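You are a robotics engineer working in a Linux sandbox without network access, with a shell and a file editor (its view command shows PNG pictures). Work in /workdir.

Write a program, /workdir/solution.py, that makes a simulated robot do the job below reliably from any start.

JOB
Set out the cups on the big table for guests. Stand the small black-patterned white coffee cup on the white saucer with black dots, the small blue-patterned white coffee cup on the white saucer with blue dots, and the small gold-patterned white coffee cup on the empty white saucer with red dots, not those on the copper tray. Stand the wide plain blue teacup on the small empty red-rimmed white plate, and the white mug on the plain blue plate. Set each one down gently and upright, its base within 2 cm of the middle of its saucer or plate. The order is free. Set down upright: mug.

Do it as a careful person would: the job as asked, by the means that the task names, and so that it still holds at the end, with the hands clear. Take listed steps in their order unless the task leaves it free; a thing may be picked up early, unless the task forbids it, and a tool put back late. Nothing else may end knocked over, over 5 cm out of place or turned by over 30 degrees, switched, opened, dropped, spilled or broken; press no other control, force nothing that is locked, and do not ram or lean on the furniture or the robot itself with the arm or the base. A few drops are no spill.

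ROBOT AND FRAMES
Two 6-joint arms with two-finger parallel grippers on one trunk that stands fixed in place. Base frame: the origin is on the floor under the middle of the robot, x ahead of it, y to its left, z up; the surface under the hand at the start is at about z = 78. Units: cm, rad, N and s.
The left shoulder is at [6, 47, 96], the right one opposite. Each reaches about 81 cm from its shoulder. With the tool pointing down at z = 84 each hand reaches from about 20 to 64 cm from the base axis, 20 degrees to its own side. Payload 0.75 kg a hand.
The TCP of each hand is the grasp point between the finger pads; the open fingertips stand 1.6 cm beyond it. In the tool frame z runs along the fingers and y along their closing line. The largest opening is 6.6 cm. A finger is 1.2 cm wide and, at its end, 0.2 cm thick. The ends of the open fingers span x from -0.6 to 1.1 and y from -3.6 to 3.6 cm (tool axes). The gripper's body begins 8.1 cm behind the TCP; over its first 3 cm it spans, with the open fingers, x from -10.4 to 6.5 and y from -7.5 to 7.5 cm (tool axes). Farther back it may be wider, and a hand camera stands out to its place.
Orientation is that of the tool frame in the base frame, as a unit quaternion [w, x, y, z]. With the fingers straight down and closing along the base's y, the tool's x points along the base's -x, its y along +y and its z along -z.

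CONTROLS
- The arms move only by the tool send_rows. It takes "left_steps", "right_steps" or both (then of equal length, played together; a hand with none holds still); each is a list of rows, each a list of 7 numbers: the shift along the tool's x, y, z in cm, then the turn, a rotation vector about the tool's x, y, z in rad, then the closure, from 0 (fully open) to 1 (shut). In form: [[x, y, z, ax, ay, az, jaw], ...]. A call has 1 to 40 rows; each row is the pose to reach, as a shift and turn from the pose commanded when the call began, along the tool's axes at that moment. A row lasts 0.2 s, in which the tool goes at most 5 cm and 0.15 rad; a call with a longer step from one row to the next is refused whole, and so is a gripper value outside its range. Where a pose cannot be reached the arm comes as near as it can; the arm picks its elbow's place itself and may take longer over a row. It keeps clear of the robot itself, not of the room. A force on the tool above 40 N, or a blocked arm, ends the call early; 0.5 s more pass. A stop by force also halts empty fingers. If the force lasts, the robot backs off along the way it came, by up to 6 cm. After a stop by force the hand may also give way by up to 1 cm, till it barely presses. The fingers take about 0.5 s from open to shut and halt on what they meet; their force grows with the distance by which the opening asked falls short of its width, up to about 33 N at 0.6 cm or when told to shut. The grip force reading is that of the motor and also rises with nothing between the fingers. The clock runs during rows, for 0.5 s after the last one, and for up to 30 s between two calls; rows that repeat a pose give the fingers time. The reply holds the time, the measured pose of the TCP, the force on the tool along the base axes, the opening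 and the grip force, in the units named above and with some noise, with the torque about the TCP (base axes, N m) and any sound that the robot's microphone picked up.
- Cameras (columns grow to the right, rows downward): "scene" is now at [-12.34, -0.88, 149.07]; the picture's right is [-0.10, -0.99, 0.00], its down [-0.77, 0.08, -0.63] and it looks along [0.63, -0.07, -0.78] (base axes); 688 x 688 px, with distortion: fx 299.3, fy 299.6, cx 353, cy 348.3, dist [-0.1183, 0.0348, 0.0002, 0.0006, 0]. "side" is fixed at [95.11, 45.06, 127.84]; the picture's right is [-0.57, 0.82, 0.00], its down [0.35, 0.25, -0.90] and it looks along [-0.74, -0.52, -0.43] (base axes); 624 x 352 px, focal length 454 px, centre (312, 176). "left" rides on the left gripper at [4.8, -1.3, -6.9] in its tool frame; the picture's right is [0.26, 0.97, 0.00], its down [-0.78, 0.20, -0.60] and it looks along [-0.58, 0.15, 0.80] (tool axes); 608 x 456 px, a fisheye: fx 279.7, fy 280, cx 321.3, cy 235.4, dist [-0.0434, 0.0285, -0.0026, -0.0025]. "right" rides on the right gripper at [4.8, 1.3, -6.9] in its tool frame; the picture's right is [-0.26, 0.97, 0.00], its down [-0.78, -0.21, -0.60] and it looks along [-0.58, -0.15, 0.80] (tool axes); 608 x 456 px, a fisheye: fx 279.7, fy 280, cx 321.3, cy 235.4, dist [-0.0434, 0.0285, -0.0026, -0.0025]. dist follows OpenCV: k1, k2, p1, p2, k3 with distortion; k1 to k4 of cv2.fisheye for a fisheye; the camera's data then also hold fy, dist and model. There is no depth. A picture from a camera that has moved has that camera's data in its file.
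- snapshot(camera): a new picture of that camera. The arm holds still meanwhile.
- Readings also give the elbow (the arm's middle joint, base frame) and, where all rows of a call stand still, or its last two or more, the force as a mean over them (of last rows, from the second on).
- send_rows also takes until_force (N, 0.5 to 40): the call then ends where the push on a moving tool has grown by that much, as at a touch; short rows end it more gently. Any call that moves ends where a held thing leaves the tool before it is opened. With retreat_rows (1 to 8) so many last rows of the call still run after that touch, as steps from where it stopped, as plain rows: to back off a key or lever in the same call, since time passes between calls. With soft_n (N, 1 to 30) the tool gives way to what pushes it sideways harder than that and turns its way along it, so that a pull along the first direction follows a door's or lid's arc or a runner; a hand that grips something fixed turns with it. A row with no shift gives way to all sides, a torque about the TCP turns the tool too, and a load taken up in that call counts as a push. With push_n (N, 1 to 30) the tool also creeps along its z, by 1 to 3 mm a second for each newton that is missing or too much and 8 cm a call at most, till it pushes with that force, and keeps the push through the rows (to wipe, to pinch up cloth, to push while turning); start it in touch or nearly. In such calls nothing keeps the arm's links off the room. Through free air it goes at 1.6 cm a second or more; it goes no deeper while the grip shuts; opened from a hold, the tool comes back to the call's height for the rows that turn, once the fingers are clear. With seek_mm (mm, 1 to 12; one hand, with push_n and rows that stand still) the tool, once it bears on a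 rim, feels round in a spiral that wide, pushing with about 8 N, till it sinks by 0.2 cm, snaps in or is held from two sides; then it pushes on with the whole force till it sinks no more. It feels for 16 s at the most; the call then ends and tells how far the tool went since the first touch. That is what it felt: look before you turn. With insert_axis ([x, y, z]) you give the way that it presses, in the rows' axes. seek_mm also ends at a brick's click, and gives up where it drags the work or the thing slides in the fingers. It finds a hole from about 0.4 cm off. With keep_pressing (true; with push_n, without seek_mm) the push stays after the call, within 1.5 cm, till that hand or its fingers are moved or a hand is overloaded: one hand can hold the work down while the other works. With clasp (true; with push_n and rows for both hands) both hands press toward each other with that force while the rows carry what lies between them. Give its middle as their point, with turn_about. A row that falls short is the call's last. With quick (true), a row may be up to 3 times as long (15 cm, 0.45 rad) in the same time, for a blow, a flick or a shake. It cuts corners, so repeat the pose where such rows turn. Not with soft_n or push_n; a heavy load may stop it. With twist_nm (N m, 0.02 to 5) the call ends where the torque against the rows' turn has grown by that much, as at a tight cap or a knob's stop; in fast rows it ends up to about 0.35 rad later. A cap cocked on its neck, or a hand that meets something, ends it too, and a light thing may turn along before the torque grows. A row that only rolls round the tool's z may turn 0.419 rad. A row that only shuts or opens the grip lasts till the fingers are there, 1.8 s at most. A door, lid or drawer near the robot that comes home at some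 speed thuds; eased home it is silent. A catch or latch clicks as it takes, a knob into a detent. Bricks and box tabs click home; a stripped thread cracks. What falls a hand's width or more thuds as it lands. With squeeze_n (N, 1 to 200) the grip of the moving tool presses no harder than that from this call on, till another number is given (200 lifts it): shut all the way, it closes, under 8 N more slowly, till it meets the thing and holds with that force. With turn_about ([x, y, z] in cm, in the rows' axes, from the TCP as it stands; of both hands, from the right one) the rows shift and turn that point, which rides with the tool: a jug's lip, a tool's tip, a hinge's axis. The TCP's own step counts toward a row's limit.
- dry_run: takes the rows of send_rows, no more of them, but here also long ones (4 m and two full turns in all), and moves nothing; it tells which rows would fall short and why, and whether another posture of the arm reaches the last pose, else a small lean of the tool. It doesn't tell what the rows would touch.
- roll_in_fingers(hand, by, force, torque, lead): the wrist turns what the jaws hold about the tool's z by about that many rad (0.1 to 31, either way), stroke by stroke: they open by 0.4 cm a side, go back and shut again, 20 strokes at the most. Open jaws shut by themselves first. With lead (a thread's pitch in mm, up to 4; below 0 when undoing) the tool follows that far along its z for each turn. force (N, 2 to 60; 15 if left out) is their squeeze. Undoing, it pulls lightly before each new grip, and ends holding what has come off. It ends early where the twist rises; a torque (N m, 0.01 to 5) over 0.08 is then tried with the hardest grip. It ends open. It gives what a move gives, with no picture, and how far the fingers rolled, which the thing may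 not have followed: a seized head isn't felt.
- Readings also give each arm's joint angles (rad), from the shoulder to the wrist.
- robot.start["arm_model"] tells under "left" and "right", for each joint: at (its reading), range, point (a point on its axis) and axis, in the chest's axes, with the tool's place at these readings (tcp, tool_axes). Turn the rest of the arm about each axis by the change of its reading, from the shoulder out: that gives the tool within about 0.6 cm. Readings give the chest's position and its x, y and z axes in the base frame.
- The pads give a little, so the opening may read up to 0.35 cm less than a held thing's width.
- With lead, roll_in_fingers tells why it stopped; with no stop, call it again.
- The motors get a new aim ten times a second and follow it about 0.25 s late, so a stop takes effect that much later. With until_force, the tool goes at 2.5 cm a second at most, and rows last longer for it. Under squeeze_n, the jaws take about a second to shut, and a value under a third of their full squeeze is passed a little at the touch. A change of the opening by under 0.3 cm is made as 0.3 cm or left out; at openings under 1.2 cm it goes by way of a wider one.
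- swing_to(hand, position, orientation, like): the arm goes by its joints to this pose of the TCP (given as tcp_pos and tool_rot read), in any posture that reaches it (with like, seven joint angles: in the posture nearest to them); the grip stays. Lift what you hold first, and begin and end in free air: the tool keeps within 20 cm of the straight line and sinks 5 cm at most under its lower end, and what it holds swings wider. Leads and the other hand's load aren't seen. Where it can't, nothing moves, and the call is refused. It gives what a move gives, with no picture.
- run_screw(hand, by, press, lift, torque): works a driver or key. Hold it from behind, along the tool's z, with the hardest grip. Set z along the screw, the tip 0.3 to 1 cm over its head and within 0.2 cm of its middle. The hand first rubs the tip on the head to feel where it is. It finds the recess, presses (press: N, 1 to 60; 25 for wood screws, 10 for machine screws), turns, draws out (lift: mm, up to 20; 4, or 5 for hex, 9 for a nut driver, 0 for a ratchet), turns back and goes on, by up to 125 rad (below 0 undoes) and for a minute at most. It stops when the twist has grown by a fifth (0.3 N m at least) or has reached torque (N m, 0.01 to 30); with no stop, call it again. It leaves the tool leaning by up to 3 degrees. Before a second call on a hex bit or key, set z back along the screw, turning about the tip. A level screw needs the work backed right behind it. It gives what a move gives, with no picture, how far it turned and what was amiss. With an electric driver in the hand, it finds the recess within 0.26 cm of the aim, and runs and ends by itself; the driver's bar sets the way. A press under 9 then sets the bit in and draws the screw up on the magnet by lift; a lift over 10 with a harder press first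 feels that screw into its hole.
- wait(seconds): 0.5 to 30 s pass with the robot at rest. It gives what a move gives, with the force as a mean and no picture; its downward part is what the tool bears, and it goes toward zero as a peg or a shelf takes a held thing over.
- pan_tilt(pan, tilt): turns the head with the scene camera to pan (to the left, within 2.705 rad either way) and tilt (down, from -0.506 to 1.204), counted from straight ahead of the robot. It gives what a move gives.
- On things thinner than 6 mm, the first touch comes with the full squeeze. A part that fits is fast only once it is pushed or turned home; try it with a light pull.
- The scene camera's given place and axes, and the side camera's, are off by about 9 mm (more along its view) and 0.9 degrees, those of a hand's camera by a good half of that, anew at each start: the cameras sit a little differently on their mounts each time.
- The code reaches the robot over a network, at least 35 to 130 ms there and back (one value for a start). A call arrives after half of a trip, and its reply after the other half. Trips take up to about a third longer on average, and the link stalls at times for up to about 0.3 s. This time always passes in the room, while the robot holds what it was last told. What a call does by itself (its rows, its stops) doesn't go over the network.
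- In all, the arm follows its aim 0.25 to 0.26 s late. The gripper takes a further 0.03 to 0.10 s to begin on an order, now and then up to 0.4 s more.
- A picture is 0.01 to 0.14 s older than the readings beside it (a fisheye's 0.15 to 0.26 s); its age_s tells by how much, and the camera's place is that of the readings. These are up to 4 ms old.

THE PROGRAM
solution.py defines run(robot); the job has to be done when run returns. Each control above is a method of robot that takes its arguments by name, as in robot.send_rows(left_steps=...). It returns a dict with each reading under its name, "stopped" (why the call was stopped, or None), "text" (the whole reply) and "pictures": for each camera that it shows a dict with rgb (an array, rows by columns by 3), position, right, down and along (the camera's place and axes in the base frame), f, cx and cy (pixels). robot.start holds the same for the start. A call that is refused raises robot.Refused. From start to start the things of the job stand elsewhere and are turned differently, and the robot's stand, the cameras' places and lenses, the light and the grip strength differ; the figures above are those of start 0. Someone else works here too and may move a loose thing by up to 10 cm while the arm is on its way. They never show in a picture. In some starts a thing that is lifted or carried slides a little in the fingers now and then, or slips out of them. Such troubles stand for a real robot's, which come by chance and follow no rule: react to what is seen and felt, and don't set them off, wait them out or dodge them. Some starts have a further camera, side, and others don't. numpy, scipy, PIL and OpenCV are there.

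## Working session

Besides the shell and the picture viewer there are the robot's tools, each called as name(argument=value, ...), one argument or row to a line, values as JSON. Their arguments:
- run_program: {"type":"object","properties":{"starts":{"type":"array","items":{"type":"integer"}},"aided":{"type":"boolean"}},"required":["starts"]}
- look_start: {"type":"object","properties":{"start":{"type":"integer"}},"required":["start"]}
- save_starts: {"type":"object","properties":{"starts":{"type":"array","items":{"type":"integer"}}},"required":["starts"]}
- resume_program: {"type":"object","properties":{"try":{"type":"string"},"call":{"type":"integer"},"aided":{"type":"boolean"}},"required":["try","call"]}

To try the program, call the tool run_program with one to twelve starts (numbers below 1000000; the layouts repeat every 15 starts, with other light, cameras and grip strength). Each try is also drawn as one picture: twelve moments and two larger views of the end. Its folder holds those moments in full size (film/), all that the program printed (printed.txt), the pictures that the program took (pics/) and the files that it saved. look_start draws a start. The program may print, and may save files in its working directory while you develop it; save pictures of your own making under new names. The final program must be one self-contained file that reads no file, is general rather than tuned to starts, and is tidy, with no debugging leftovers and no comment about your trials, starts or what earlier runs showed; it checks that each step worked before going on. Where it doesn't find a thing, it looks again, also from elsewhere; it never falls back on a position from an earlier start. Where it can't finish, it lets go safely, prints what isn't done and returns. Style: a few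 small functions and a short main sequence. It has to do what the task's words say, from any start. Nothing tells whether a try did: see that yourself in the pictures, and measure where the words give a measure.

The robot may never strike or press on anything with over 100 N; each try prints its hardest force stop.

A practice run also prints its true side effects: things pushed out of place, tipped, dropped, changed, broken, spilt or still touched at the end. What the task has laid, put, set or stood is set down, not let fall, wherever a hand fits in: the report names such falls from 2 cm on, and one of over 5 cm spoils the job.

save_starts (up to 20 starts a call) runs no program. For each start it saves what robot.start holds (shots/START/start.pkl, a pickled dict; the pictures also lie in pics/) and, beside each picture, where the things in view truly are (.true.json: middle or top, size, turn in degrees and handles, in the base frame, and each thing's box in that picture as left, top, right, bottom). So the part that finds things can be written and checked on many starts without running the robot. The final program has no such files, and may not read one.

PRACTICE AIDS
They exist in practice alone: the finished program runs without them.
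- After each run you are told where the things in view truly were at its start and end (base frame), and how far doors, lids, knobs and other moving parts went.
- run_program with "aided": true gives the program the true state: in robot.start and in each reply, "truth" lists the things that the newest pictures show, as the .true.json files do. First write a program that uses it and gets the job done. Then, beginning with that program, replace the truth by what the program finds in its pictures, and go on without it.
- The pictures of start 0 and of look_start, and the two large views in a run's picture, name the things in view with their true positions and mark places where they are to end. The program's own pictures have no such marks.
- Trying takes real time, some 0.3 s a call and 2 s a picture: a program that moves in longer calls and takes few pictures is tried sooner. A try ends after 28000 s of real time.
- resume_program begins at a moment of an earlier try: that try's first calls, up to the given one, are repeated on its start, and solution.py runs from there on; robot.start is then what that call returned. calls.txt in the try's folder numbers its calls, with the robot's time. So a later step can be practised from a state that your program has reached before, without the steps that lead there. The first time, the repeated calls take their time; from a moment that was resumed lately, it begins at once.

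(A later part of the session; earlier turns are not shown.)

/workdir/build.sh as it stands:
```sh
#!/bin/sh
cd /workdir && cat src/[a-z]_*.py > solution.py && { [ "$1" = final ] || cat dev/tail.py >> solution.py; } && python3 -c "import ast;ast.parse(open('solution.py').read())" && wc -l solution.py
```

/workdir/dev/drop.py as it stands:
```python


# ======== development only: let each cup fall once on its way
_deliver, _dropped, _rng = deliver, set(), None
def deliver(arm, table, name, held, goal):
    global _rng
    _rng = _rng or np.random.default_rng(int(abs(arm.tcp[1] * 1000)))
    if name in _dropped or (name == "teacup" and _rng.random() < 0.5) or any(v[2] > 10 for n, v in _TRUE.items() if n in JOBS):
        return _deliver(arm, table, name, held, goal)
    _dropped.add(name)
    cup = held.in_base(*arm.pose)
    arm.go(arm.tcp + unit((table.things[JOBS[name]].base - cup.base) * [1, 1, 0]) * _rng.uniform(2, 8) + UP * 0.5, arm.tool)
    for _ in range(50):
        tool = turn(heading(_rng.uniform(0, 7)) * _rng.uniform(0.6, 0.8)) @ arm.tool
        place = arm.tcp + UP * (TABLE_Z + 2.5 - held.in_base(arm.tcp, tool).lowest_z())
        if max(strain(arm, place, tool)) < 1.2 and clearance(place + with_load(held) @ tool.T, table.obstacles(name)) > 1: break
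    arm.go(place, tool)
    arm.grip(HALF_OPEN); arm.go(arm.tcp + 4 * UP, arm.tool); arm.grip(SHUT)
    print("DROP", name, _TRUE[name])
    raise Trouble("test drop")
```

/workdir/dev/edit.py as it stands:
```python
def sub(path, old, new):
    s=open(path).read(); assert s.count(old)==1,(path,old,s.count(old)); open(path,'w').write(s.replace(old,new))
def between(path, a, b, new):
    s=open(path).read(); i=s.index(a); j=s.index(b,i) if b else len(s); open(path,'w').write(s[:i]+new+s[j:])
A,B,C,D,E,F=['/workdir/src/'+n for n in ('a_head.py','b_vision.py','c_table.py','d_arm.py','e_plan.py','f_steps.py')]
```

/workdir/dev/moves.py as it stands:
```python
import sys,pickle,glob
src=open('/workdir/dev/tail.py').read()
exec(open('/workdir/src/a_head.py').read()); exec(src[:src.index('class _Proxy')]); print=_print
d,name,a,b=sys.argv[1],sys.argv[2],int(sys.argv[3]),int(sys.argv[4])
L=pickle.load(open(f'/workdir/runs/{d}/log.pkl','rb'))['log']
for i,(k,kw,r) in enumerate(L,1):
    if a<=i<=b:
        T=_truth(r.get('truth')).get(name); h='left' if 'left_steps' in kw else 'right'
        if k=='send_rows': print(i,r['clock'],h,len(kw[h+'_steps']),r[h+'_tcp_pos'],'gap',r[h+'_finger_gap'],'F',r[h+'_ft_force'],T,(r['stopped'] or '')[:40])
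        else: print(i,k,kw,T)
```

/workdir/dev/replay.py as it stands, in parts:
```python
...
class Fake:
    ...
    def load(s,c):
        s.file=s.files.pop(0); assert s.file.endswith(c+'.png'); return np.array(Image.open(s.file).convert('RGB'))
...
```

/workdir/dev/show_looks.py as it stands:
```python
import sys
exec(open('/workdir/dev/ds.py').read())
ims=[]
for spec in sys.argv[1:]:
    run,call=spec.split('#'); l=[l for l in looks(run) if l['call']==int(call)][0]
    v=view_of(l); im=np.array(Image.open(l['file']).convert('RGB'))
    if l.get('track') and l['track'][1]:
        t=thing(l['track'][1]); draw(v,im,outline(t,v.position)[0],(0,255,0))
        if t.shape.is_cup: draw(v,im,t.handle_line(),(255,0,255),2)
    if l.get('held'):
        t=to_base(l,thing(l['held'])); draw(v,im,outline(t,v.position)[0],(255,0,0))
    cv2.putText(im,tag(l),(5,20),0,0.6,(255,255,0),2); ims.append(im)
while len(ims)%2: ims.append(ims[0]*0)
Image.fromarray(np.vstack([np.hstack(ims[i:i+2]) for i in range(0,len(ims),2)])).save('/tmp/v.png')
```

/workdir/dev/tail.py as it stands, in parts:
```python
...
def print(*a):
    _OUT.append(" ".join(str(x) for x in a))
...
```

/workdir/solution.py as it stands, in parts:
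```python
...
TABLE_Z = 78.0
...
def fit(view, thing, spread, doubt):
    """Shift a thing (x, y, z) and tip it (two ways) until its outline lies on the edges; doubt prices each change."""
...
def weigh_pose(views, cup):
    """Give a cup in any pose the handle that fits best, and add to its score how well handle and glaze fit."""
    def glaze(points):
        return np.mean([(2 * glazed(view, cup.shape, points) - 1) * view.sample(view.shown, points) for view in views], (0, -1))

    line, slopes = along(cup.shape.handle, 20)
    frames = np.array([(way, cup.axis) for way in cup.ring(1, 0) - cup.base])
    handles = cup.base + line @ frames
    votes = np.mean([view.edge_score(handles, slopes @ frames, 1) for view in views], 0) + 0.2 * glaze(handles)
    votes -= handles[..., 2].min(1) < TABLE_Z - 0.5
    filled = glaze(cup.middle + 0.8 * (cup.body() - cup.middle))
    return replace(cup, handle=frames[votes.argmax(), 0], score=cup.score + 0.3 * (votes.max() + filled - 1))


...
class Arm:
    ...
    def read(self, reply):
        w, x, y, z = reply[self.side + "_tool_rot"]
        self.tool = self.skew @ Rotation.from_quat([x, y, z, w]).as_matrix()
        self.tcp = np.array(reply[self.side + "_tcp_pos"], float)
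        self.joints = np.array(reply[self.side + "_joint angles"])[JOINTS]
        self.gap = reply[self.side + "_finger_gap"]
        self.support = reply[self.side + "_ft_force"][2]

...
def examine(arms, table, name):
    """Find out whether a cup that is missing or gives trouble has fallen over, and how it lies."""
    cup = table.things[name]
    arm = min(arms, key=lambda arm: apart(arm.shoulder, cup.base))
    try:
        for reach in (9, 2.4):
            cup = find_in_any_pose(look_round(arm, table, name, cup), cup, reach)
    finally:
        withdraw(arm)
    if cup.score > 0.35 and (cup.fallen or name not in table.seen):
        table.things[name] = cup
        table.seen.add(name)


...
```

View /tmp/v.png

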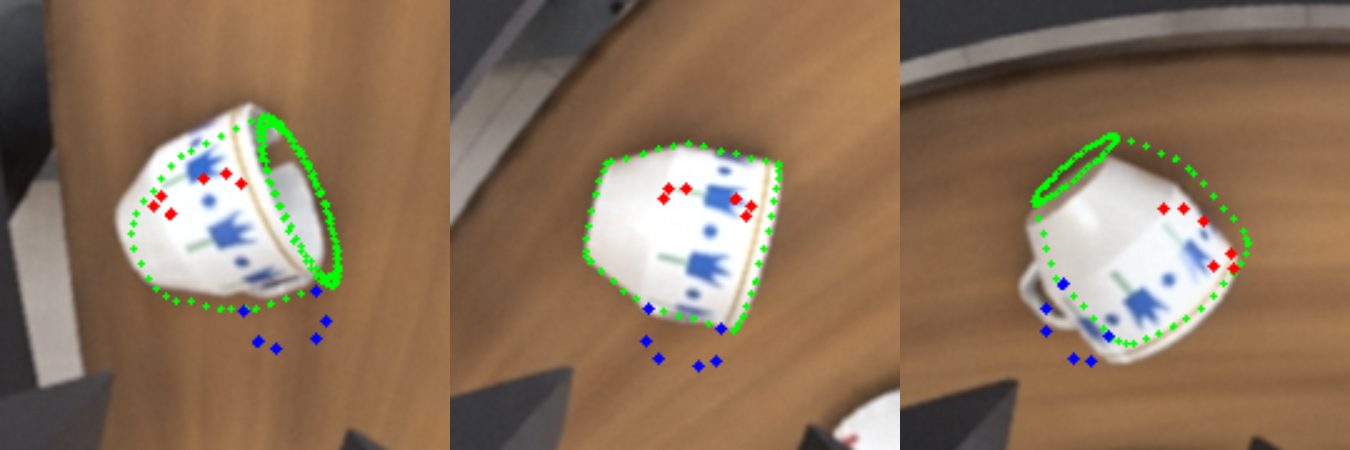

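```bash
cd /workdir; cat > /tmp/e.py <<'E'
exec(open('/workdir/dev/edit.py').read())
sub(B,'''    votes -= handles[..., 2].min(1) < TABLE_Z - 0.5
''','''    votes -= (handles[..., 2].min(1) < TABLE_Z - 0.5) + 0.3 * np.maximum(frames[:, 0, 2], 0)
''')
sub(B,'''"""Give a cup in any pose the handle that fits best, and add to its score how well handle and glaze fit."""''','''"""Give a cup the handle that fits best, neither in the table nor aloft, and add to its score how handle and glaze fit."""''')
sub(F,'cup.score > 0.35 and','cup.score > 0.47 and')
E
python3 /tmp/e.py; ./build.sh; sed -i '/for v in views: v.hide(r.body())/,$d' dev/t_pose.py
export OMP_NUM_THREADS=1 OPENBLAS_NUM_THREADS=1; python3 dev/t_pose.py 0 > /tmp/o0 & python3 dev/t_pose.py 1 > /tmp/o1; wait; cat /tmp/o0 /tmp/o1 | cut -d' ' -f1-4,7-9,10,13-17 | paste - - ; cat dev/drop.py >> solution.py
```

```text
1062 solution.py
16 51 195 blue now 0.59 tilt 87/87 handle err 1 err 0.2	16 51 295 blue now 0.60 tilt 87/87 handle err 2 err 0.3
16 51 426 gold now 0.60 tilt 87/87 handle err 0 err 0.4	16 53 104 mug now 0.48 tilt 41/41 handle err 4 err 1.0
16 53 197 mug now 0.51 tilt 34/33 handle err 7 err 1.1	16 53 257 mug now 0.59 tilt 29/27 handle err 0 err 0.9
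18 65 60 blac now 0.75 tilt 72/71 handle err 2 err 0.4	18 65 240 blue now 0.68 tilt 83/87 handle err 1 err 0.5
18 65 392 gold now 0.62 tilt 86/87 handle err 0 err 0.6	18 66 251 gold now 0.71 tilt 72/71 handle err 3 err 0.4
18 67 272 gold now 0.60 tilt 72/71 handle err 3 err 0.5	18 69 164 mug now 0.66 tilt 17/20 handle err 1 err 0.9
16 51 234 blue now 0.60 tilt 87/87 handle err 2 err 0.3	16 51 331 blue now 0.63 tilt 71/71 handle err 2 err 0.3
16 52 60 blac now 0.69 tilt 86/87 handle err 1 err 0.6	16 53 166 mug now 0.49 tilt 40/40 handle err 14 err 0.9
16 53 231 mug now 0.56 tilt 29/28 handle err 0 err 0.9	16 53 295 mug now 0.56 tilt 27/26 handle err 0 err 0.8
18 65 146 mug now 0.60 tilt 0/0 handle err 6 err 0.2	18 65 345 gold now 0.76 tilt 69/71 handle err 2 err 0.3
18 66 53 blac now 0.61 tilt 1/0 handle err 3 err 0.4	18 67 60 blac now 0.70 tilt 70/71 handle err 2 err 0.6
18 69 66 blac now 0.72 tilt 60/60 handle err 6 err 0.7	
```

run_program(
  starts=[66,68,70,71,72],
  aided=true,
)

```text
start 66: the program ran to its end; ended at 263 s after 126 calls; force stops 0; side effects: none; picture: runs/019_start66/film.png
truly, at the start (base frame, cm): black patterned coffee cup middle [30.5, -2.6, 80.6], turned -100.0 degrees; black patterned coffee saucer middle [45.2, -0.9, 78.8], turned 87.0 degrees; blue patterned coffee cup middle [23.2, 17.6, 80.6], turned -70.0 degrees; blue patterned coffee saucer middle [43.0, -12.3, 78.8], turned -90.0 degrees; gold patterned coffee cup middle [28.3, -12.6, 80.6], turned -73.0 degrees; tea saucer middle [43.0, 11.7, 78.8], turned -90.0 degrees; teacup middle [26.6, -38.6, 81.1], turned -90.0 degrees; meze plate middle [40.5, -32.4, 79.0], turned 90.0 degrees; mug middle [27.2, 30.6, 82.3], turned -90.0 degrees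; blue dessert plate middle [41.9, 33.5, 79.0], turned 94.0 degrees; cherry stoner plunger middle [56.5, 29.0, 96.2], slid to -0.0 (shut 0.0, open 4.6); sugar cube middle [55.0, -19.1, 79.1], turned -91.0 degrees; sugar cube middle [55.0, -21.0, 79.1], turned -92.0 degrees; sugar cube middle [55.0, -22.9, 79.1], turned -90.0 degrees; pomegranate half middle [58.9, -8.0, 81.1], turned -90.0 degrees; sugar bowl middle [56.0, -21.2, 79.8], turned -90.0 degrees
truly, at the end (base frame, cm): black patterned coffee cup middle [33.7, 0.8, 80.6], turned -58.0 degrees; black patterned coffee saucer middle [45.2, -0.9, 78.8], turned 87.0 degrees; blue patterned coffee cup middle [23.2, 17.6, 80.6], turned -70.0 degrees; blue patterned coffee saucer middle [43.0, -12.3, 78.8], turned -90.0 degrees; gold patterned coffee cup middle [28.3, -12.6, 80.6], turned -73.0 degrees; tea saucer middle [43.0, 11.7, 78.8], turned -90.0 degrees; teacup middle [26.6, -38.6, 81.1], turned -90.0 degrees; meze plate middle [40.5, -32.4, 79.0], turned 90.0 degrees; mug middle [27.2, 30.6, 82.3], turned -90.0 degrees; blue dessert plate middle [41.9, 33.5, 79.0], turned 94.0 degrees; pomegranate half middle [58.9, -8.0, 81.1], turned -90.0 degrees; sugar cube middle [55.0, -21.0, 79.1], turned -92.0 degrees; sugar bowl middle [56.0, -21.2, 79.8], turned -90.0 degrees; sugar cube middle [57.0, -19.1, 79.1], turned -93.0 degrees; sugar cube middle [55.0, -22.9, 79.1], turned -90.0 degrees; sugar cube middle [57.0, -21.0, 79.1], turned -93.0 degrees
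truly, parts that move: cherry stoner plunger slides from 0 (shut) to 46 (open) mm: -0 at the start, -0 to -0 on the way, -0 at the end
DROP black cup (array([35.8, -1.1, 77.6]), -123.0, 87)
black cup: test drop
black cup: the fingers did not get down over its wall
right hand: a place is out of reach
right hand: a place is out of reach
right hand: a place is out of reach
black cup: the fingers did not get down over its wall
Stopped: a place is out of reach
Not done: the black cup on the black-dotted saucer.
Not done: the mug on the blue plate.
Not done: the teacup on the red-rimmed plate.
Not done: the blue cup on the blue-dotted saucer.
Not done: the gold cup on the red-dotted saucer.

start 68: the program ran to its end; ended at 460 s after 262 calls; force stops 0; side effects: none; picture: runs/019_start68/film.png
truly, at the start (base frame, cm): black patterned coffee cup middle [32.2, -7.3, 80.6], turned -92.0 degrees; black patterned coffee saucer middle [48.0, -5.3, 78.8], turned -90.0 degrees; blue patterned coffee cup middle [28.0, 4.2, 80.6], turned -117.0 degrees; blue patterned coffee saucer middle [45.6, -16.8, 78.8], turned 1.0 degrees; gold patterned coffee cup middle [30.6, -18.5, 80.6], turned -131.0 degrees; tea saucer middle [48.0, 6.7, 78.8], turned -90.0 degrees; teacup middle [28.0, -30.1, 81.1], turned -90.0 degrees; meze plate middle [45.5, -33.6, 79.0], turned 93.0 degrees; mug middle [28.4, 14.9, 82.3], turned -90.0 degrees; blue dessert plate middle [48.0, 22.0, 79.0], turned -90.0 degrees; cherry stoner plunger middle [61.5, 24.0, 96.2], slid to -0.0 (shut 0.0, open 4.6); cherry middle [59.8, 10.1, 79.7], turned -36.0 degrees; cherry middle [61.9, 12.1, 79.7], turned 52.0 degrees; cherry middle [62.1, 7.9, 79.7], turned 27.0 degrees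; cherry dish middle [62.0, 10.0, 79.0], turned -90.0 degrees; cherry middle [63.7, 10.0, 79.7], turned -13.0 degrees
truly, at the end (base frame, cm): black patterned coffee cup middle [47.6, -6.5, 81.1], turned -91.0 degrees; black patterned coffee saucer middle [48.0, -5.3, 78.8], turned -90.0 degrees; blue patterned coffee cup middle [44.3, -17.1, 81.1], turned -169.0 degrees; blue patterned coffee saucer middle [45.6, -16.8, 78.8], turned 1.0 degrees; gold patterned coffee cup middle [46.8, 5.9, 81.1], turned -135.0 degrees; tea saucer middle [48.0, 6.7, 78.8], turned -90.0 degrees; teacup middle [44.7, -34.7, 81.8], turned -131.0 degrees; meze plate middle [45.5, -33.6, 79.0], turned 93.0 degrees; mug middle [49.0, 20.3, 83.0], turned -67.0 degrees; blue dessert plate middle [48.0, 22.0, 79.0], turned -90.0 degrees; walnut middle [58.2, -52.8, 79.9], turned -97.0 degrees; brass mortar middle [61.0, 49.0, 82.3], turned -90.0 degrees; cherry stoner plunger middle [61.5, 24.0, 96.2], slid to -0.0 (shut 0.0, open 4.6)
truly, parts that move: cherry stoner plunger slides from 0 (shut) to 46 (open) mm: -0 at the start, -0 to -0 on the way, -0 at the end
DROP black cup (array([34.51, -2.75, 78.  ]), -84.0, 0)
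black cup: test drop
DROP mug (array([30.96, 16.59, 78.05]), -85.0, 0)
mug: test drop
DROP teacup (array([ 32.27, -33.33,  78.  ]), -132.0, 0)
teacup: test drop
DROP blue cup (array([31.03,  2.64, 78.  ]), -120.0, 0)
blue cup: test drop
DROP gold cup (array([ 38.31, -12.84,  78.  ]), -147.0, 0)
gold cup: test drop

start 70: the program ran to its end; ended at 907 s after 413 calls; force stops 0; side effects: coffee cup tipped; picture: runs/019_start70/film.png
truly, at the start (base frame, cm): black patterned coffee cup middle [28.4, -0.6, 80.6], turned 80.0 degrees; black patterned coffee saucer middle [43.0, -0.3, 78.8], turned -90.0 degrees; blue patterned coffee cup middle [26.9, 9.9, 80.6], turned 158.0 degrees; blue patterned coffee saucer middle [43.0, -12.3, 78.8], turned -90.0 degrees; gold patterned coffee cup middle [30.2, -11.0, 80.6], turned -179.0 degrees; tea saucer middle [43.0, 11.7, 78.8], turned -90.0 degrees; teacup middle [26.2, -34.3, 81.1], turned -90.0 degrees; meze plate middle [39.3, -27.6, 79.0], turned -90.0 degrees; mug middle [29.0, 24.1, 82.3], turned -90.0 degrees; blue dessert plate middle [43.0, 27.0, 79.0], turned -90.0 degrees; sugar cube middle [55.0, -19.1, 79.1], turned -91.0 degrees; sugar cube middle [55.0, -21.0, 79.1], turned -92.0 degrees; sugar cube middle [55.0, -22.9, 79.1], turned -90.0 degrees; sugar bowl middle [56.0, -21.2, 79.8], turned -90.0 degrees; sugar cube middle [57.0, -19.1, 79.1], turned -93.0 degrees; sugar cube middle [57.0, -21.0, 79.1], turned -93.0 degrees
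truly, at the end (base frame, cm): black patterned coffee cup middle [43.7, 0.9, 81.1], turned 42.0 degrees; black patterned coffee saucer middle [43.0, -0.3, 78.8], turned -90.0 degrees; blue patterned coffee cup middle [32.2, 10.8, 81.1], turned -178.0 degrees; blue patterned coffee saucer middle [43.1, -12.4, 78.8], turned -89.0 degrees; gold patterned coffee cup middle [42.4, 10.7, 81.1], turned -92.0 degrees; tea saucer middle [43.0, 11.7, 78.8], turned -90.0 degrees; teacup middle [39.5, -28.7, 81.8], turned -88.0 degrees; meze plate middle [39.3, -27.6, 79.0], turned -90.0 degrees; mug middle [43.3, 25.7, 83.0], turned -67.0 degrees; blue dessert plate middle [43.0, 27.0, 79.0], turned -90.0 degrees; cherry stoner plunger middle [56.5, 29.0, 96.2], slid to -0.0 (shut 0.0, open 4.6); walnut middle [53.2, -47.8, 79.9], turned -97.0 degrees; walnut middle [57.0, -45.9, 79.8], turned -179.0 degrees; brass mortar middle [56.0, 54.0, 82.3], turned -90.0 degrees; wooden walnut bowl middle [57.0, -48.7, 80.1], turned -90.0 degrees; walnut middle [57.6, -51.5, 79.9], turned 1.0 degrees
truly, parts that move: cherry stoner plunger slides from 0 (shut) to 46 (open) mm: -0 at the start, -0 to -0 on the way, -0 at the end
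black cup: it is no longer where it was
DROP black cup (array([35.1, -2.7, 77.7]), 70.0, 71)
black cup: test drop
DROP mug (array([29.41, 32.  , 78.05]), -94.0, 0)
mug: test drop
DROP blue cup (array([29.5, 10. , 77.7]), -179.0, 71)
blue cup: test drop
blue cup: the cup or its dish can't be seen
blue cup: the cup or its dish can't be seen
blue cup: the cup or its dish can't be seen
blue cup: it is no longer where it was
blue cup: the cup or its dish can't be seen
Not done: the blue cup on the blue-dotted saucer.

start 71: the program ran to its end; ended at 586 s after 282 calls; force stops 0; side effects: none; picture: runs/019_start71/film.png
truly, at the start (base frame, cm): black patterned coffee cup middle [24.2, 3.2, 80.6], turned 67.0 degrees; black patterned coffee saucer middle [39.6, 5.0, 78.8], turned -86.0 degrees; blue patterned coffee cup middle [29.0, 14.9, 80.6], turned -90.0 degrees; blue patterned coffee saucer middle [43.0, -7.3, 78.8], turned -90.0 degrees; gold patterned coffee cup middle [26.7, -8.3, 80.6], turned 89.0 degrees; tea saucer middle [43.0, 16.7, 78.8], turned -90.0 degrees; teacup middle [23.0, -21.8, 81.1], turned -90.0 degrees; meze plate middle [41.0, -21.0, 79.0], turned -90.0 degrees; mug middle [23.6, 25.8, 82.3], turned -90.0 degrees; blue dessert plate middle [43.0, 32.0, 79.0], turned -90.0 degrees; cherry stoner plunger middle [56.5, 34.0, 96.2], slid to -0.0 (shut 0.0, open 4.6); cherry middle [54.8, 20.1, 79.7], turned -36.0 degrees; cherry middle [56.9, 22.1, 79.7], turned 52.0 degrees; cherry middle [57.1, 17.9, 79.7], turned 27.0 degrees; cherry dish middle [57.0, 20.0, 79.0], turned -90.0 degrees; cherry middle [58.7, 20.0, 79.7], turned -13.0 degrees
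truly, at the end (base frame, cm): black patterned coffee cup middle [40.4, 5.7, 81.1], turned 22.0 degrees; black patterned coffee saucer middle [39.6, 5.0, 78.8], turned -86.0 degrees; blue patterned coffee cup middle [43.1, -7.7, 81.1], turned -72.0 degrees; blue patterned coffee saucer middle [43.0, -7.3, 78.8], turned -90.0 degrees; gold patterned coffee cup middle [43.0, 18.2, 81.1], turned 93.0 degrees; tea saucer middle [43.0, 16.7, 78.8], turned -90.0 degrees; teacup middle [41.5, -22.0, 81.8], turned -73.0 degrees; meze plate middle [41.0, -21.0, 79.0], turned -90.0 degrees; mug middle [43.5, 30.4, 83.0], turned -67.0 degrees; blue dessert plate middle [43.0, 32.0, 79.0], turned -90.0 degrees; cherry stoner plunger middle [56.5, 34.0, 96.2], slid to -0.0 (shut 0.0, open 4.6); walnut middle [53.2, -42.8, 79.9], turned -97.0 degrees; walnut middle [57.0, -40.9, 79.8], turned -179.0 degrees; wooden walnut bowl middle [57.0, -43.7, 80.1], turned -90.0 degrees; walnut middle [57.6, -46.5, 79.9], turned 1.0 degrees; cherry stoner middle [58.0, 34.0, 84.5], turned -90.0 degrees
truly, parts that move: cherry stoner plunger slides from 0 (shut) to 46 (open) mm: -0 at the start, -0 to -0 on the way, -0 at the end
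DROP black cup (array([29.3,  1.9, 77.6]), 116.0, 87)
black cup: test drop
black cup: it is no longer where it was
black cup: it is no longer where it was

start 72: the program ran to its end; ended at 606 s after 328 calls; force stops 0; side effects: none; picture: runs/019_start72/film.png
truly, at the start (base frame, cm): black patterned coffee cup middle [25.9, -2.0, 80.6], turned -18.0 degrees; black patterned coffee saucer middle [43.0, -0.3, 78.8], turned -90.0 degrees; blue patterned coffee cup middle [24.5, 8.3, 80.6], turned -39.0 degrees; blue patterned coffee saucer middle [43.0, -12.3, 78.8], turned -90.0 degrees; gold patterned coffee cup middle [31.6, -12.6, 80.6], turned 169.0 degrees; tea saucer middle [39.4, 11.8, 78.8], turned 7.0 degrees; teacup middle [25.3, -32.5, 81.1], turned -90.0 degrees; meze plate middle [41.0, -26.0, 79.0], turned -90.0 degrees; mug middle [24.3, 26.2, 82.3], turned -90.0 degrees; blue dessert plate middle [43.0, 27.0, 79.0], turned -90.0 degrees; cherry middle [54.8, 15.1, 79.7], turned -36.0 degrees; cherry stoner plunger middle [56.5, 29.0, 96.2], slid to -0.0 (shut 0.0, open 4.6); cherry middle [57.1, 12.9, 79.7], turned 27.0 degrees; cherry middle [56.9, 17.1, 79.7], turned 52.0 degrees; cherry dish middle [57.0, 15.0, 79.0], turned -90.0 degrees; cherry middle [58.7, 15.0, 79.7], turned -13.0 degrees
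truly, at the end (base frame, cm): black patterned coffee cup middle [44.0, -0.3, 81.1], turned -10.0 degrees; black patterned coffee saucer middle [43.0, -0.3, 78.8], turned -90.0 degrees; blue patterned coffee cup middle [43.0, -13.2, 81.1], turned -68.0 degrees; blue patterned coffee saucer middle [43.0, -12.3, 78.8], turned -90.0 degrees; gold patterned coffee cup middle [38.5, 12.6, 81.1], turned 130.0 degrees; tea saucer middle [39.4, 11.8, 78.8], turned 7.0 degrees; teacup middle [42.1, -26.9, 81.8], turned -35.0 degrees; meze plate middle [41.1, -26.0, 79.0], turned -89.0 degrees; mug middle [43.3, 25.4, 83.0], turned -64.0 degrees; blue dessert plate middle [43.0, 27.0, 79.0], turned -90.0 degrees; cherry stoner plunger middle [56.5, 29.0, 96.2], slid to -0.0 (shut 0.0, open 4.6); walnut middle [53.2, -47.8, 79.9], turned -97.0 degrees; walnut middle [57.0, -45.9, 79.8], turned -179.0 degrees; brass mortar middle [56.0, 54.0, 82.3], turned -90.0 degrees; wooden walnut bowl middle [57.0, -48.7, 80.1], turned -90.0 degrees; walnut middle [57.6, -51.5, 79.9], turned 1.0 degrees
truly, parts that move: cherry stoner plunger slides from 0 (shut) to 46 (open) mm: -0 at the start, -0 to -0 on the way, -0 at the end
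DROP black cup (array([29.38,  0.23, 78.  ]), -16.0, 0)
black cup: test drop
DROP mug (array([27.36, 24.2 , 78.05]), -92.0, 0)
mug: test drop
DROP teacup (array([ 29.59, -22.88,  78.  ]), -39.0, 0)
teacup: test drop
DROP blue cup (array([29.45,  4.85, 78.  ]), -40.0, 0)
blue cup: test drop
DROP gold cup (array([ 34.5, -11. ,  77.8]), 161.0, 39)
gold cup: test drop
gold cup: it is no longer where it was
```

```bash
cd /workdir; sed -n '/DROP black/,$p' runs/019_start66/out.txt | grep -v "map err\|handle err" | cut -c1-200 | head -40; python3 dev/moves.py 019_start66 "black cup" 56 126 | cut -c1-170 | grep -v snapshot | head -60
```

```text
DROP black cup (array([35.8, -1.1, 77.6]), -123.0, 87)
black cup: test drop
survey #48 missing {'black cup'} | scores [0.57 0.68 0.6  0.66 0.71 0.59 0.5  0.66 0.61] | set {}
   pose #54 black cup 0.50 [36.38 -0.17 80.03] axis -31 handle -115 -123.0 err [ 0.24  0.18 -0.39] tilt 68/87
   pose #60 black cup 0.63 [36.36 -0.2  80.31] axis -32 handle -121 -123.0 err [ 0.13  0.18 -0.02] tilt 86/87
   pinch cost 31.0 right yaw 172 lean 45
   pinch cost 30.7 right yaw 172 lean 45
   pinch cost 0.5 left yaw -30 lean 10
PLAN black cup [34.16  1.16 80.12] right yaw 172 lean 45 -> relay [33.8  1.  78. ]
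   track #63 black cup 0.47 shift [0.81 0.33 0.68] err [1.32 1.14 0.83] tilt 85/87
   pinch cost 27.8 right yaw 171 lean 46
   TRUTH moved black cup (array([35.6, -1. , 77.7]), -122.0, 83) -> (array([35.6,  0.7, 77.6]), -125.0, 86)
   load #70 0.60 gap 0.20 slide [-0.35 -0.57  1.41] turn 2 [34.64  3.08 83.94] tilt 86 err [0.98 0.91 1.01] tilt 86/86
   way [40.05  0.79 86.55] [40.05  0.79 87.44] [36.55 -0.3  87.78] [33.05 -1.4  88.12] [33.05 -1.4  88.12] yaw -42 lean 51
   load #75 0.64 gap 0.20 slide [0.1  0.06 0.15] turn 1 [33.61  1.28 83.9 ] tilt 78 err [0.53 1.   1.23] tilt 78/78
   set #81 black cup err [ 0.58 -0.44  0.86] tilt 0/0 true offset [-11.95   2.42   0.  ]
survey #92 missing - | scores [0.57 0.69 0.62 0.61 0.52 0.7  0.4  0.63 0.39 0.6 ] | set {}
   pinch cost 4.0 right yaw 31 lean 30
PLAN black cup [33.53  1.41 78.  ] right yaw 31 lean 30 -> dish [45.63 -1.29 78.  ]
   track #94 black cup 0.64 shift [ 0.31 -0.03  0.04] err [ 0.59 -0.14  0.04] tilt 0/0
   pinch cost 3.8 right yaw 46 lean 30
   track #97 black cup 0.65 shift [ 0.05 -0.03  0.07] err [ 0.64 -0.18  0.12] tilt 0/0
black cup: the fingers did not get down over its wall
survey #108 missing - | scores [0.58 0.68 0.61 0.6  0.48 0.71 0.48 0.61 0.43 0.62] | set {}
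   pinch cost 3.8 right yaw 46 lean 30
PLAN black cup [33.55  1.52 78.  ] right yaw 46 lean 30 -> dish [45.56 -1.29 78.  ]
   track #110 black cup 0.64 shift [ 0.36 -0.13  0.06] err [ 0.66 -0.14  0.06] tilt 0/0
   pinch cost 3.8 right yaw 46 lean 30
   track #113 black cup 0.64 shift [ 0.02 -0.09  0.07] err [ 0.68 -0.22  0.13] tilt 0/0
right hand: a place is out of reach
right hand: a place is out of reach
right hand: a place is out of reach
black cup: the fingers did not get down over its wall
Stopped: a place is out of reach
Not done: the black cup on the black-dotted saucer.
Not done: the mug on the blue plate.
Not done: the teacup on the red-rimmed plate.
Not done: the blue cup on the blue-dotted saucer.
Not done: the gold cup on the red-dotted saucer.
57 135.9 left 9 [34.07, 3.51, 94.92] gap 6.6 F [10.5, -15.8, 0.1] (array([35.8, -1.1, 77.6]), -123.0, 87) 
59 138.5 left 9 [32.29, 1.18, 96.01] gap 6.6 F [-6.5, 17.2, -4.1] (array([35.8, -1.1, 77.6]), -123.0, 87) 
61 151.5 left 18 [22.94, 42.11, 99.97] gap 6.6 F [9.8, -5.3, 2.9] (array([35.8, -1.1, 77.6]), -123.0, 87) 
62 158.8 right 30 [39.41, 0.65, 91.07] gap 3.3 F [-15.4, -13.6, 0.2] (array([35.8, -1.1, 77.6]), -123.0, 87) 
64 160.6 right 3 [43.32, -1.73, 91.6] gap 3.3 F [1.3, 1.5, -7.1] (array([35.8, -1.1, 77.6]), -123.0, 87) 
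65 162.6 right 7 [42.77, -1.27, 83.69] gap 3.3 F [1.3, -0.2, 4.5] (array([35.8, -1.1, 77.6]), -123.0, 87) 
66 164.3 right 5 [41.1, -0.33, 82.39] gap 3.3 F [16.9, 12.1, -6.8] (array([35.8, -1.1, 77.6]), -123.0, 87) 
67 165.7 right 4 [39.95, 0.72, 83.16] gap 3.3 F [17.6, 12.2, -7.5] (array([35.6, -1. , 77.7]), -122.0, 83) 
68 167.3 right 4 [39.98, 0.79, 83.58] gap 0.2 F [3.4, 2.9, -4.8] (array([35.6,  0.7, 77.6]), -125.0, 86) 
69 169.2 right 6 [40.05, 0.79, 86.55] gap 0.2 F [3.0, 3.2, -8.0] (array([35.8,  0.7, 80.5]), -124.0, 86) 
71 172.3 right 2 [40.02, 0.76, 87.38] gap 0.2 F [0.4, 1.4, -8.3] (array([35.8,  0.6, 81.3]), -124.0, 85) 
72 174.2 right 16 [38.87, 0.18, 87.62] gap 0.2 F [11.1, 10.2, -7.9] (array([35.6, -0.4, 80.6]), -98.0, 78) 
73 175.0 right 25 [38.76, 0.11, 87.63] gap 0.2 F [0.5, 1.7, -7.9] (array([35.5, -0.5, 80.6]), -98.0, 78) 
74 175.9 right 25 [38.74, 0.11, 87.68] gap 0.2 F [0.4, 2.6, -8.4] (array([35.5, -0.5, 80.6]), -97.0, 78) 
76 180.7 right 17 [31.89, 2.13, 85.48] gap 0.18 F [1.4, 0.2, 4.1] (array([33.66,  1.13, 79.7 ]), -59.0, 4) 
77 182.1 right 4 [31.3, 2.3, 85.02] gap 0.18 F [-1.1, -1.3, 3.0] (array([33.05,  1.32, 79.2 ]), -58.0, 4) 
78 183.5 right 4 [31.47, 2.31, 84.87] gap 0.18 F [-0.6, 2.0, 5.5] (array([33.25,  1.32, 79.  ]), -58.0, 4) 
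79 184.8 right 3 [31.48, 2.28, 84.83] gap 0.18 F [-1.3, 1.0, 4.9] (array([33.25,  1.32, 79.  ]), -58.0, 4) 
80 186.0 right 3 [31.5, 2.29, 84.78] gap 0.18 F [-1.9, 0.9, 4.7] (array([33.25,  1.32, 78.9 ]), -58.0, 4) 
81 188.5 right 4 [31.5, 2.3, 84.8] gap 3.28 F [-0.1, 1.1, 2.0] (array([33.25,  1.52, 78.  ]), -58.0, 0) 
82 190.9 right 9 [31.51, 2.16, 91.34] gap 3.28 F [0.7, -0.5, -8.3] (array([33.25,  1.52, 78.  ]), -58.0, 0) 
83 193.4 right 34 [29.35, -9.55, 93.77] gap 3.28 F [4.6, 13.1, -2.5] (array([33.25,  1.52, 78.  ]), -58.0, 0) 
84 pan_tilt {'pan': 0.0, 'tilt': 0.95} (array([33.25,  1.52, 78.  ]), -58.0, 0)
86 pan_tilt {'pan': 0.3, 'tilt': 0.95} (array([33.25,  1.52, 78.  ]), -58.0, 0)
88 pan_tilt {'pan': -0.3, 'tilt': 0.95} (array([33.25,  1.52, 78.  ]), -58.0, 0)
90 205.9 left 15 [26.03, 8.0, 101.45] gap 6.6 F [-6.5, 15.3, -5.2] (array([33.25,  1.52, 78.  ]), -58.0, 0) 
92 209.8 left 15 [22.94, 41.98, 99.69] gap 6.6 F [9.5, -5.1, 2.6] (array([33.25,  1.52, 78.  ]), -58.0, 0) 
93 211.6 right 28 [29.38, -9.41, 94.14] gap 3.28 F [-4.9, -9.6, -1.0] (array([33.25,  1.52, 78.  ]), -58.0, 0) 
95 213.1 right 30 [29.39, -9.01, 93.94] gap 3.28 F [-3.6, -11.2, 1.3] (array([33.25,  1.52, 78.  ]), -58.0, 0) 
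96 214.1 right 29 [29.39, -8.59, 93.5] gap 3.28 F [-4.6, -9.8, 1.8] (array([33.25,  1.52, 78.  ]), -58.0, 0) 
98 215.4 right 28 [29.54, -8.08, 93.09] gap 3.28 F [-3.4, -8.8, 3.7] (array([33.25,  1.52, 78.  ]), -58.0, 0) 
99 216.3 right 23 [29.52, -8.06, 93.08] gap 3.28 F [1.3, 5.6, 1.8] (array([33.25,  1.52, 78.  ]), -58.0, 0) 
100 pan_tilt {'pan': 0.0, 'tilt': 0.95} (array([33.25,  1.52, 78.  ]), -58.0, 0)
102 pan_tilt {'pan': 0.3, 'tilt': 0.95} (array([33.25,  1.52, 78.  ]), -58.0, 0)
104 pan_tilt {'pan': -0.3, 'tilt': 0.95} (array([33.25,  1.52, 78.  ]), -58.0, 0)
106 228.7 left 15 [26.28, 8.03, 101.36] gap 6.6 F [-6.3, 15.3, -5.7] (array([33.25,  1.52, 78.  ]), -58.0, 0) 
108 232.5 left 15 [22.77, 41.8, 99.95] gap 6.6 F [8.6, -4.2, 2.7] (array([33.25,  1.52, 78.  ]), -58.0, 0) 
109 234.7 right 27 [29.46, -8.06, 92.7] gap 3.28 F [-4.4, -10.1, 2.1] (array([33.25,  1.52, 78.  ]), -58.0, 0) 
111 236.2 right 27 [29.54, -7.56, 92.52] gap 3.28 F [-2.5, -10.8, 1.5] (array([33.25,  1.52, 78.  ]), -58.0, 0) 
112 237.2 right 26 [29.6, -7.17, 92.15] gap 3.28 F [-3.9, -8.5, 3.7] (array([33.25,  1.52, 78.  ]), -58.0, 0) 
114 238.5 right 25 [29.74, -6.73, 91.61] gap 3.28 F [-5.8, -8.6, 3.9] (array([33.25,  1.52, 78.  ]), -58.0, 0) 
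115 pan_tilt {'pan': 0.0, 'tilt': 0.95} (array([33.25,  1.52, 78.  ]), -58.0, 0)
117 pan_tilt {'pan': 0.3, 'tilt': 0.95} (array([33.25,  1.52, 78.  ]), -58.0, 0)
119 pan_tilt {'pan': -0.3, 'tilt': 0.95} (array([33.25,  1.52, 78.  ]), -58.0, 0)
121 254.0 left 15 [26.12, 8.24, 101.25] gap 6.6 F [-7.3, 15.4, -6.5] (array([33.25,  1.52, 78.  ]), -58.0, 0) 
123 257.8 left 15 [22.61, 41.67, 99.92] gap 6.6 F [9.8, -4.3, 1.7] (array([33.25,  1.52, 78.  ]), -58.0, 0) 
124 261.2 left 6 [26.25, 31.92, 101.84] gap 6.6 F [-5.2, 7.2, -6.0] (array([33.25,  1.52, 78.  ]), -58.0, 0) 
126 263.2 left 6 [22.83, 42.14, 100.01] gap 6.6 F [9.4, -4.5, 4.8] (array([33.25,  1.52, 78.  ]), -58.0, 0) 
```

```bash
cd /workdir; sed -n '/DROP blue/,$p' runs/019_start70/out.txt | grep -v "map err\|handle err\|pinch cost\|gold\|way \[" | cut -c1-200 | head -50; sed -n '/DROP black/,$p' runs/019_start71/out.txt | grep -v "map err\|handle err\|pinch cost\|way \[" | cut -c1-200 | head -40
```

```text
DROP blue cup (array([29.5, 10. , 77.7]), -179.0, 71)
blue cup: test drop
survey #212 missing {'blue cup'} | scores [0.53 0.66 0.51 0.65 0.55 0.44 0.55 0.72 0.67] | set {'black cup': 0.5, 'mug': 0.6, 'teacup': 0.7}
   pose #218 black cup 0.22 [39.93  0.53 81.48] axis 168 handle -105 42.0 err [-3.35 -0.62  0.35] tilt 32/0
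   pose #224 black cup 0.35 [40.52  0.9  81.16] axis -32 handle 45 42.0 err [-2.01  1.11 -0.3 ] tilt 66/0
blue cup: the cup or its dish can't be seen
survey #243 missing {'blue cup'} | scores [0.55 0.66 0.52 0.65 0.54 0.45 0.56 0.72 0.68] | set {'black cup': 0.4, 'mug': 0.6, 'teacup': 0.6}
   pose #249 black cup 0.44 [40.18 -0.26 80.35] axis -23 handle 59 42.0 err [-2.45  0.12 -0.93] tilt 57/0
   pose #255 black cup 0.34 [40.57  0.98 81.27] axis -40 handle -124 42.0 err [-2.95 -0.03 -0.07] tilt 69/0
blue cup: the cup or its dish can't be seen
survey #274 missing {'blue cup'} | scores [0.53 0.65 0.53 0.63 0.54 0.45 0.56 0.72 0.66] | set {'black cup': 0.5, 'mug': 0.6, 'teacup': 0.6}
   load #284 0.43 gap 0.74 slide [-0.37  0.37  0.62] turn 4 [ 30.81 -12.65  80.44] tilt 3 err [-0.46 -1.6  -0.06] tilt 3/2
   TRUTH moved blue cup (array([29.5, 10. , 77.7]), -179.0, 71) -> (array([32.2, 10.8, 78.5]), -178.0, 87)
   load #288 0.42 gap 0.74 slide [ 0.01 -0.01  0.05] turn 1 [42.63 11.82 82.14] tilt 0 err [ 0.27 -1.23  0.04] tilt 0/1
   track #288 red-dotted saucer 0.69 shift [-0.16 -1.61  0.48] err [-0.36 -1.41  0.48] tilt 0/0
   load #290 0.40 gap 0.72 slide [ 0.   -0.01  0.01] turn 0 [42.61 10.28 82.15] tilt 1 err [ 0.28 -1.29  0.04] tilt 1/1
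   track #290 red-dotted saucer 0.72 shift [ 0.11 -0.01 -0.04] err [-0.25 -1.42  0.44] tilt 0/0
   pose #323 blue cup 0.60 [32.56  9.39 80.95] axis 89 handle -1 -178.0 err [ 0.95 -1.42 -0.76] tilt 90/87
   pose #329 blue cup 0.43 [32.43  9.09 81.3 ] axis 88 handle 0 -178.0 err [ 0.81 -1.71 -0.42] tilt 88/87
blue cup: the cup or its dish can't be seen
   pose #354 blue cup 0.41 [32.33 10.22 80.86] axis -12 handle -86 -178.0 err [ 0.18 -1.23 -0.78] tilt 72/87
   pose #360 blue cup 0.54 [32.64  9.93 80.74] axis 89 handle 2 -178.0 err [ 1.1  -0.86 -0.89] tilt 86/87
PLAN blue cup [32.57  7.33 80.57] left yaw -68 lean 45 -> relay [31.8  7.  78. ]
   track #363 blue cup LOST 
blue cup: it is no longer where it was
blue cup: the cup or its dish can't be seen
The black cup stands on the black-dotted saucer.
The mug stands on the blue plate.
The teacup stands on the red-rimmed plate.
Not done: the blue cup on the blue-dotted saucer.
DROP black cup (array([29.3,  1.9, 77.6]), 116.0, 87)
black cup: test drop
survey #59 missing - | scores [0.62 0.6  0.43 0.66 0.68 0.77 0.61 0.76 0.76 0.75] | set {'black cup': 2.1}
PLAN black cup [37.02  6.81 78.5 ] left yaw -90 lean 1 -> dish [38.67  5.57 78.  ]
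   track #61 black cup LOST 
black cup: it is no longer where it was
survey #71 missing - | scores [0.61 0.37 0.43 0.66 0.69 0.77 0.62 0.76 0.76 0.75] | set {'black cup': 2.1}
   pose #77 black cup 0.31 [40.65 -3.47 81.64] axis 105 handle -165 116.0 err [10.53 -5.59  1.44] tilt 26/87
   pose #83 black cup 0.41 [41.1  -4.77 81.36] axis -62 handle -145 116.0 err [11.13 -7.14  0.94] tilt 66/87
PLAN black cup [37.    6.81 78.5 ] left yaw -90 lean 1 -> dish [38.69  5.6  78.  ]
   track #86 black cup LOST 
black cup: it is no longer where it was
survey #96 missing - | scores [0.62 0.37 0.43 0.66 0.69 0.77 0.61 0.76 0.75 0.75] | set {'black cup': 2.1}
PLAN mug [22.86 27.45 78.  ] left yaw 15 lean 1 -> dish [41.83 31.89 78.  ]
   track #98 mug 0.54 shift [ 0.65 -0.31 -0.05] err [-0.09 -0.25 -0.1 ] tilt 0/0
   track #101 mug 0.51 shift [-0.01  0.05 -0.05] err [-0.1  -0.2  -0.15] tilt 0/0
   load #106 0.50 gap 0.44 slide [ 0.01  0.36 -0.26] turn 3 [23.47 27.24 82.47] tilt 2 err [-0.03 -0.18 -0.09] tilt 2/3
   load #109 0.49 gap 0.44 slide [-0.01  0.03  0.04] turn 0 [41.74 31.88 81.99] tilt 0 err [ 0.1  -0.06 -0.06] tilt 0/2
   track #109 blue plate 0.57 shift [1.16 0.02 0.1 ] err [-0.   -0.09  0.15] tilt 0/0
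   set #115 mug err [ 0.1   0.03 -0.09] tilt 0/0 true offset [-0.13 -0.13  0.8 ]
survey #126 missing - | scores [0.55 0.37 0.46 0.66 0.7  0.57 0.61 0.76 0.76 0.76] | set {'black cup': 2.1, 'mug': 0.2}
PLAN teacup [ 22.81 -20.8   78.  ] right yaw 15 lean 7 -> dish [ 40.21 -20.48  78.  ]
   track #128 teacup 0.69 shift [-0.6   1.01 -0.09] err [-0.8   0.71 -0.09] tilt 0/0
   track #131 teacup 0.67 shift [-0.04 -0.05  0.02] err [-0.84  0.66 -0.07] tilt 0/0
   load #136 0.65 gap 0.24 slide [-0.21  0.08 -0.03] turn 1 [ 22.27 -19.51  82.18] tilt 1 err [-0.78  0.63 -0.02] tilt 1/1
   load #139 0.63 gap 0.24 slide [-0.   -0.02 -0.01] turn 1 [ 40.15 -20.29  82.14] tilt 1 err [-0.26  0.63  0.04] tilt 1/2
   track #139 red-rimmed plate 0.72 shift [ 0.5   0.17 -0.25] err [-0.28  0.69 -0.2 ] tilt 0/0
   set #145 teacup err [-0.24  0.66 -0.  ] tilt 0/0 true offset [0.12 0.24 0.75]
survey #156 missing - | scores [0.54 0.65 0.44 0.66 0.69 0.56 0.45 0.76 0.77 0.76] | set {'black cup': 2.1, 'mug': 0.3, 'teacup': 0.4}
PLAN blue cup [28.33 16.22 78.  ] left yaw -121 lean 30 -> dish [42.14 -6.57 78.  ]
   track #158 blue cup 0.56 shift [ 0.71 -0.06  0.09] err [0.04 0.42 0.09] tilt 0/0
   track #161 blue cup 0.50 shift [ 0.19  0.01 -0.09] err [0.23 0.43 0.  ] tilt 0/0
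   load #166 0.51 gap 0.58 slide [-0.04 -0.14  0.3 ] turn 5 [28.7  15.87 81.83] tilt 5 err [ 0.36  0.38 -0.08] tilt 5/6
   TRUTH moved black cup (array([29.3,  1.9, 77.6]), 116.0, 87) -> (array([30.5,  0.1, 77.6]), 70.0, 87)
   TRUTH moved black cup (array([30.5,  0.1, 77.6]), 70.0, 87) -> (array([31.5, -1.3, 77.6]), 47.0, 87)
   load #170 0.37 gap 0.58 slide [-0.13  0.02  0.14] turn 1 [42.12 -6.69 81.73] tilt 0 err [-0.06  0.03 -0.07] tilt 0/2
   track #170 blue-dotted saucer 0.71 shift [ 0.69 -0.38 -0.06] err [-0.16  0.35 -0.06] tilt 0/0
   set #176 blue cup err [-0.07 -0.02  0.01] tilt 0/0 true offset [-0.08  0.1   0.5 ]
survey #187 missing - | scores [0.53 0.65 0.45 0.55 0.69 0.55 0.46 0.76 0.58 0.76] | set {'black cup': 2.0, 'mug': 0.2, 'teacup': 0.4, 'blue cup': 0.3}
PLAN gold cup [26.19 -9.1  78.  ] left yaw -90 lean 20 -> dish [42.   17.13 78.  ]
```

```bash
cd /workdir; python3 - <<'E'
import pickle,numpy as np
D=pickle.load(open('runs/019_start66/log.pkl','rb'))
print(np.round(D['start']['arm_model']['right']['range'],2).tolist())
for i in (62,69,72,74,76,83,93): r=D['log'][i-1][2]; print(i,r['right_joint angles'],r['text'][:0])
print(D['log'][71][2]['text'][:700])
E
python3 dev/moves.py 019_start70 "blue cup" 194 201 | cut -c1-150;  python3 dev/show_looks.py 019_start70#214 019_start70#216 019_start70#218 019_start70#363
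```

```text
[[-3.05, 3.05], [-1.82, 1.22], [0.0, 0.0], [0.03, 3.11], [-3.05, 3.05], [-1.83, 2.2], [-3.05, 3.05]]
62 [0.716, 0.737, 0.0, 1.15, 0.862, 1.185, -2.41] 
69 [0.714, 0.775, 0.0, 1.251, 0.946, 1.028, -2.564] 
72 [0.7, 0.735, 0.0, 1.325, 1.028, 1.052, -3.06] 
74 [0.7, 0.735, 0.0, 1.325, 1.025, 1.061, -3.063] 
76 [1.283, 0.564, 0.0, 1.74, -1.395, 0.585, -1.257] 
83 [1.045, 0.005, 0.0, 2.21, -0.456, 0.164, -3.047] 
93 [1.047, 0.0, 0.0, 2.204, -0.456, 0.166, -3.077] 
clock: 174.2
left_tcp_pos: [22.76, 42.2, 99.89]
left_tool_rot: [0.026, 0.165, 0.986, 0.021]
left_ft_force: [4.2, -2.0, -0.9]
left_torque: [0.02, -0.14, 0.04]
left_finger_gap: 6.6
left_finger_force: 0.1
left_joint angles: [0.337, -0.644, 0.0, 2.34, -0.051, 1.401, 0.01]
left_elbow: [-6.51, 51.39, 123.6]
right_tcp_pos: [38.87, 0.18, 87.62]
right_tool_rot: [-0.403, 0.901, 0.039, -0.153]
right_ft_force: [11.1, 10.2, -7.9]
right_torque: [-0.13, -0.35, -0.21]
right_finger_gap: 0.2
right_finger_force: 21.9
right_joint angles: [0.7, 0.735, 0.0, 1.325, 1.028, 1.052, -3.06]
right_elbow: [24.79, -31.21, 114.31]
right hand out of reach, approached as far as the arm can: row 6 (row 6: joint 6 at its end (
194 393.0 right 20 [22.78, -41.88, 100.09] gap 3.29 F [11.3, 4.9, 2.7] (array([29.5, 10. , 77.7]), -179.0, 71) 
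195 pan_tilt {'pan': 0.0, 'tilt': 0.95} (array([29.5, 10. , 77.7]), -179.0, 71)
196 snapshot {'camera': 'scene'} (array([29.5, 10. , 77.7]), -179.0, 71)
197 pan_tilt {'pan': 0.3, 'tilt': 0.95} (array([29.5, 10. , 77.7]), -179.0, 71)
198 snapshot {'camera': 'scene'} (array([29.5, 10. , 77.7]), -179.0, 71)
199 pan_tilt {'pan': -0.3, 'tilt': 0.95} (array([29.5, 10. , 77.7]), -179.0, 71)
200 snapshot {'camera': 'scene'} (array([29.5, 10. , 77.7]), -179.0, 71)
201 406.7 left 15 [25.97, 8.07, 101.55] gap 3.26 F [-7.3, 18.4, -8.1] (array([29.5, 10. , 77.7]), -179.0, 71) 
```

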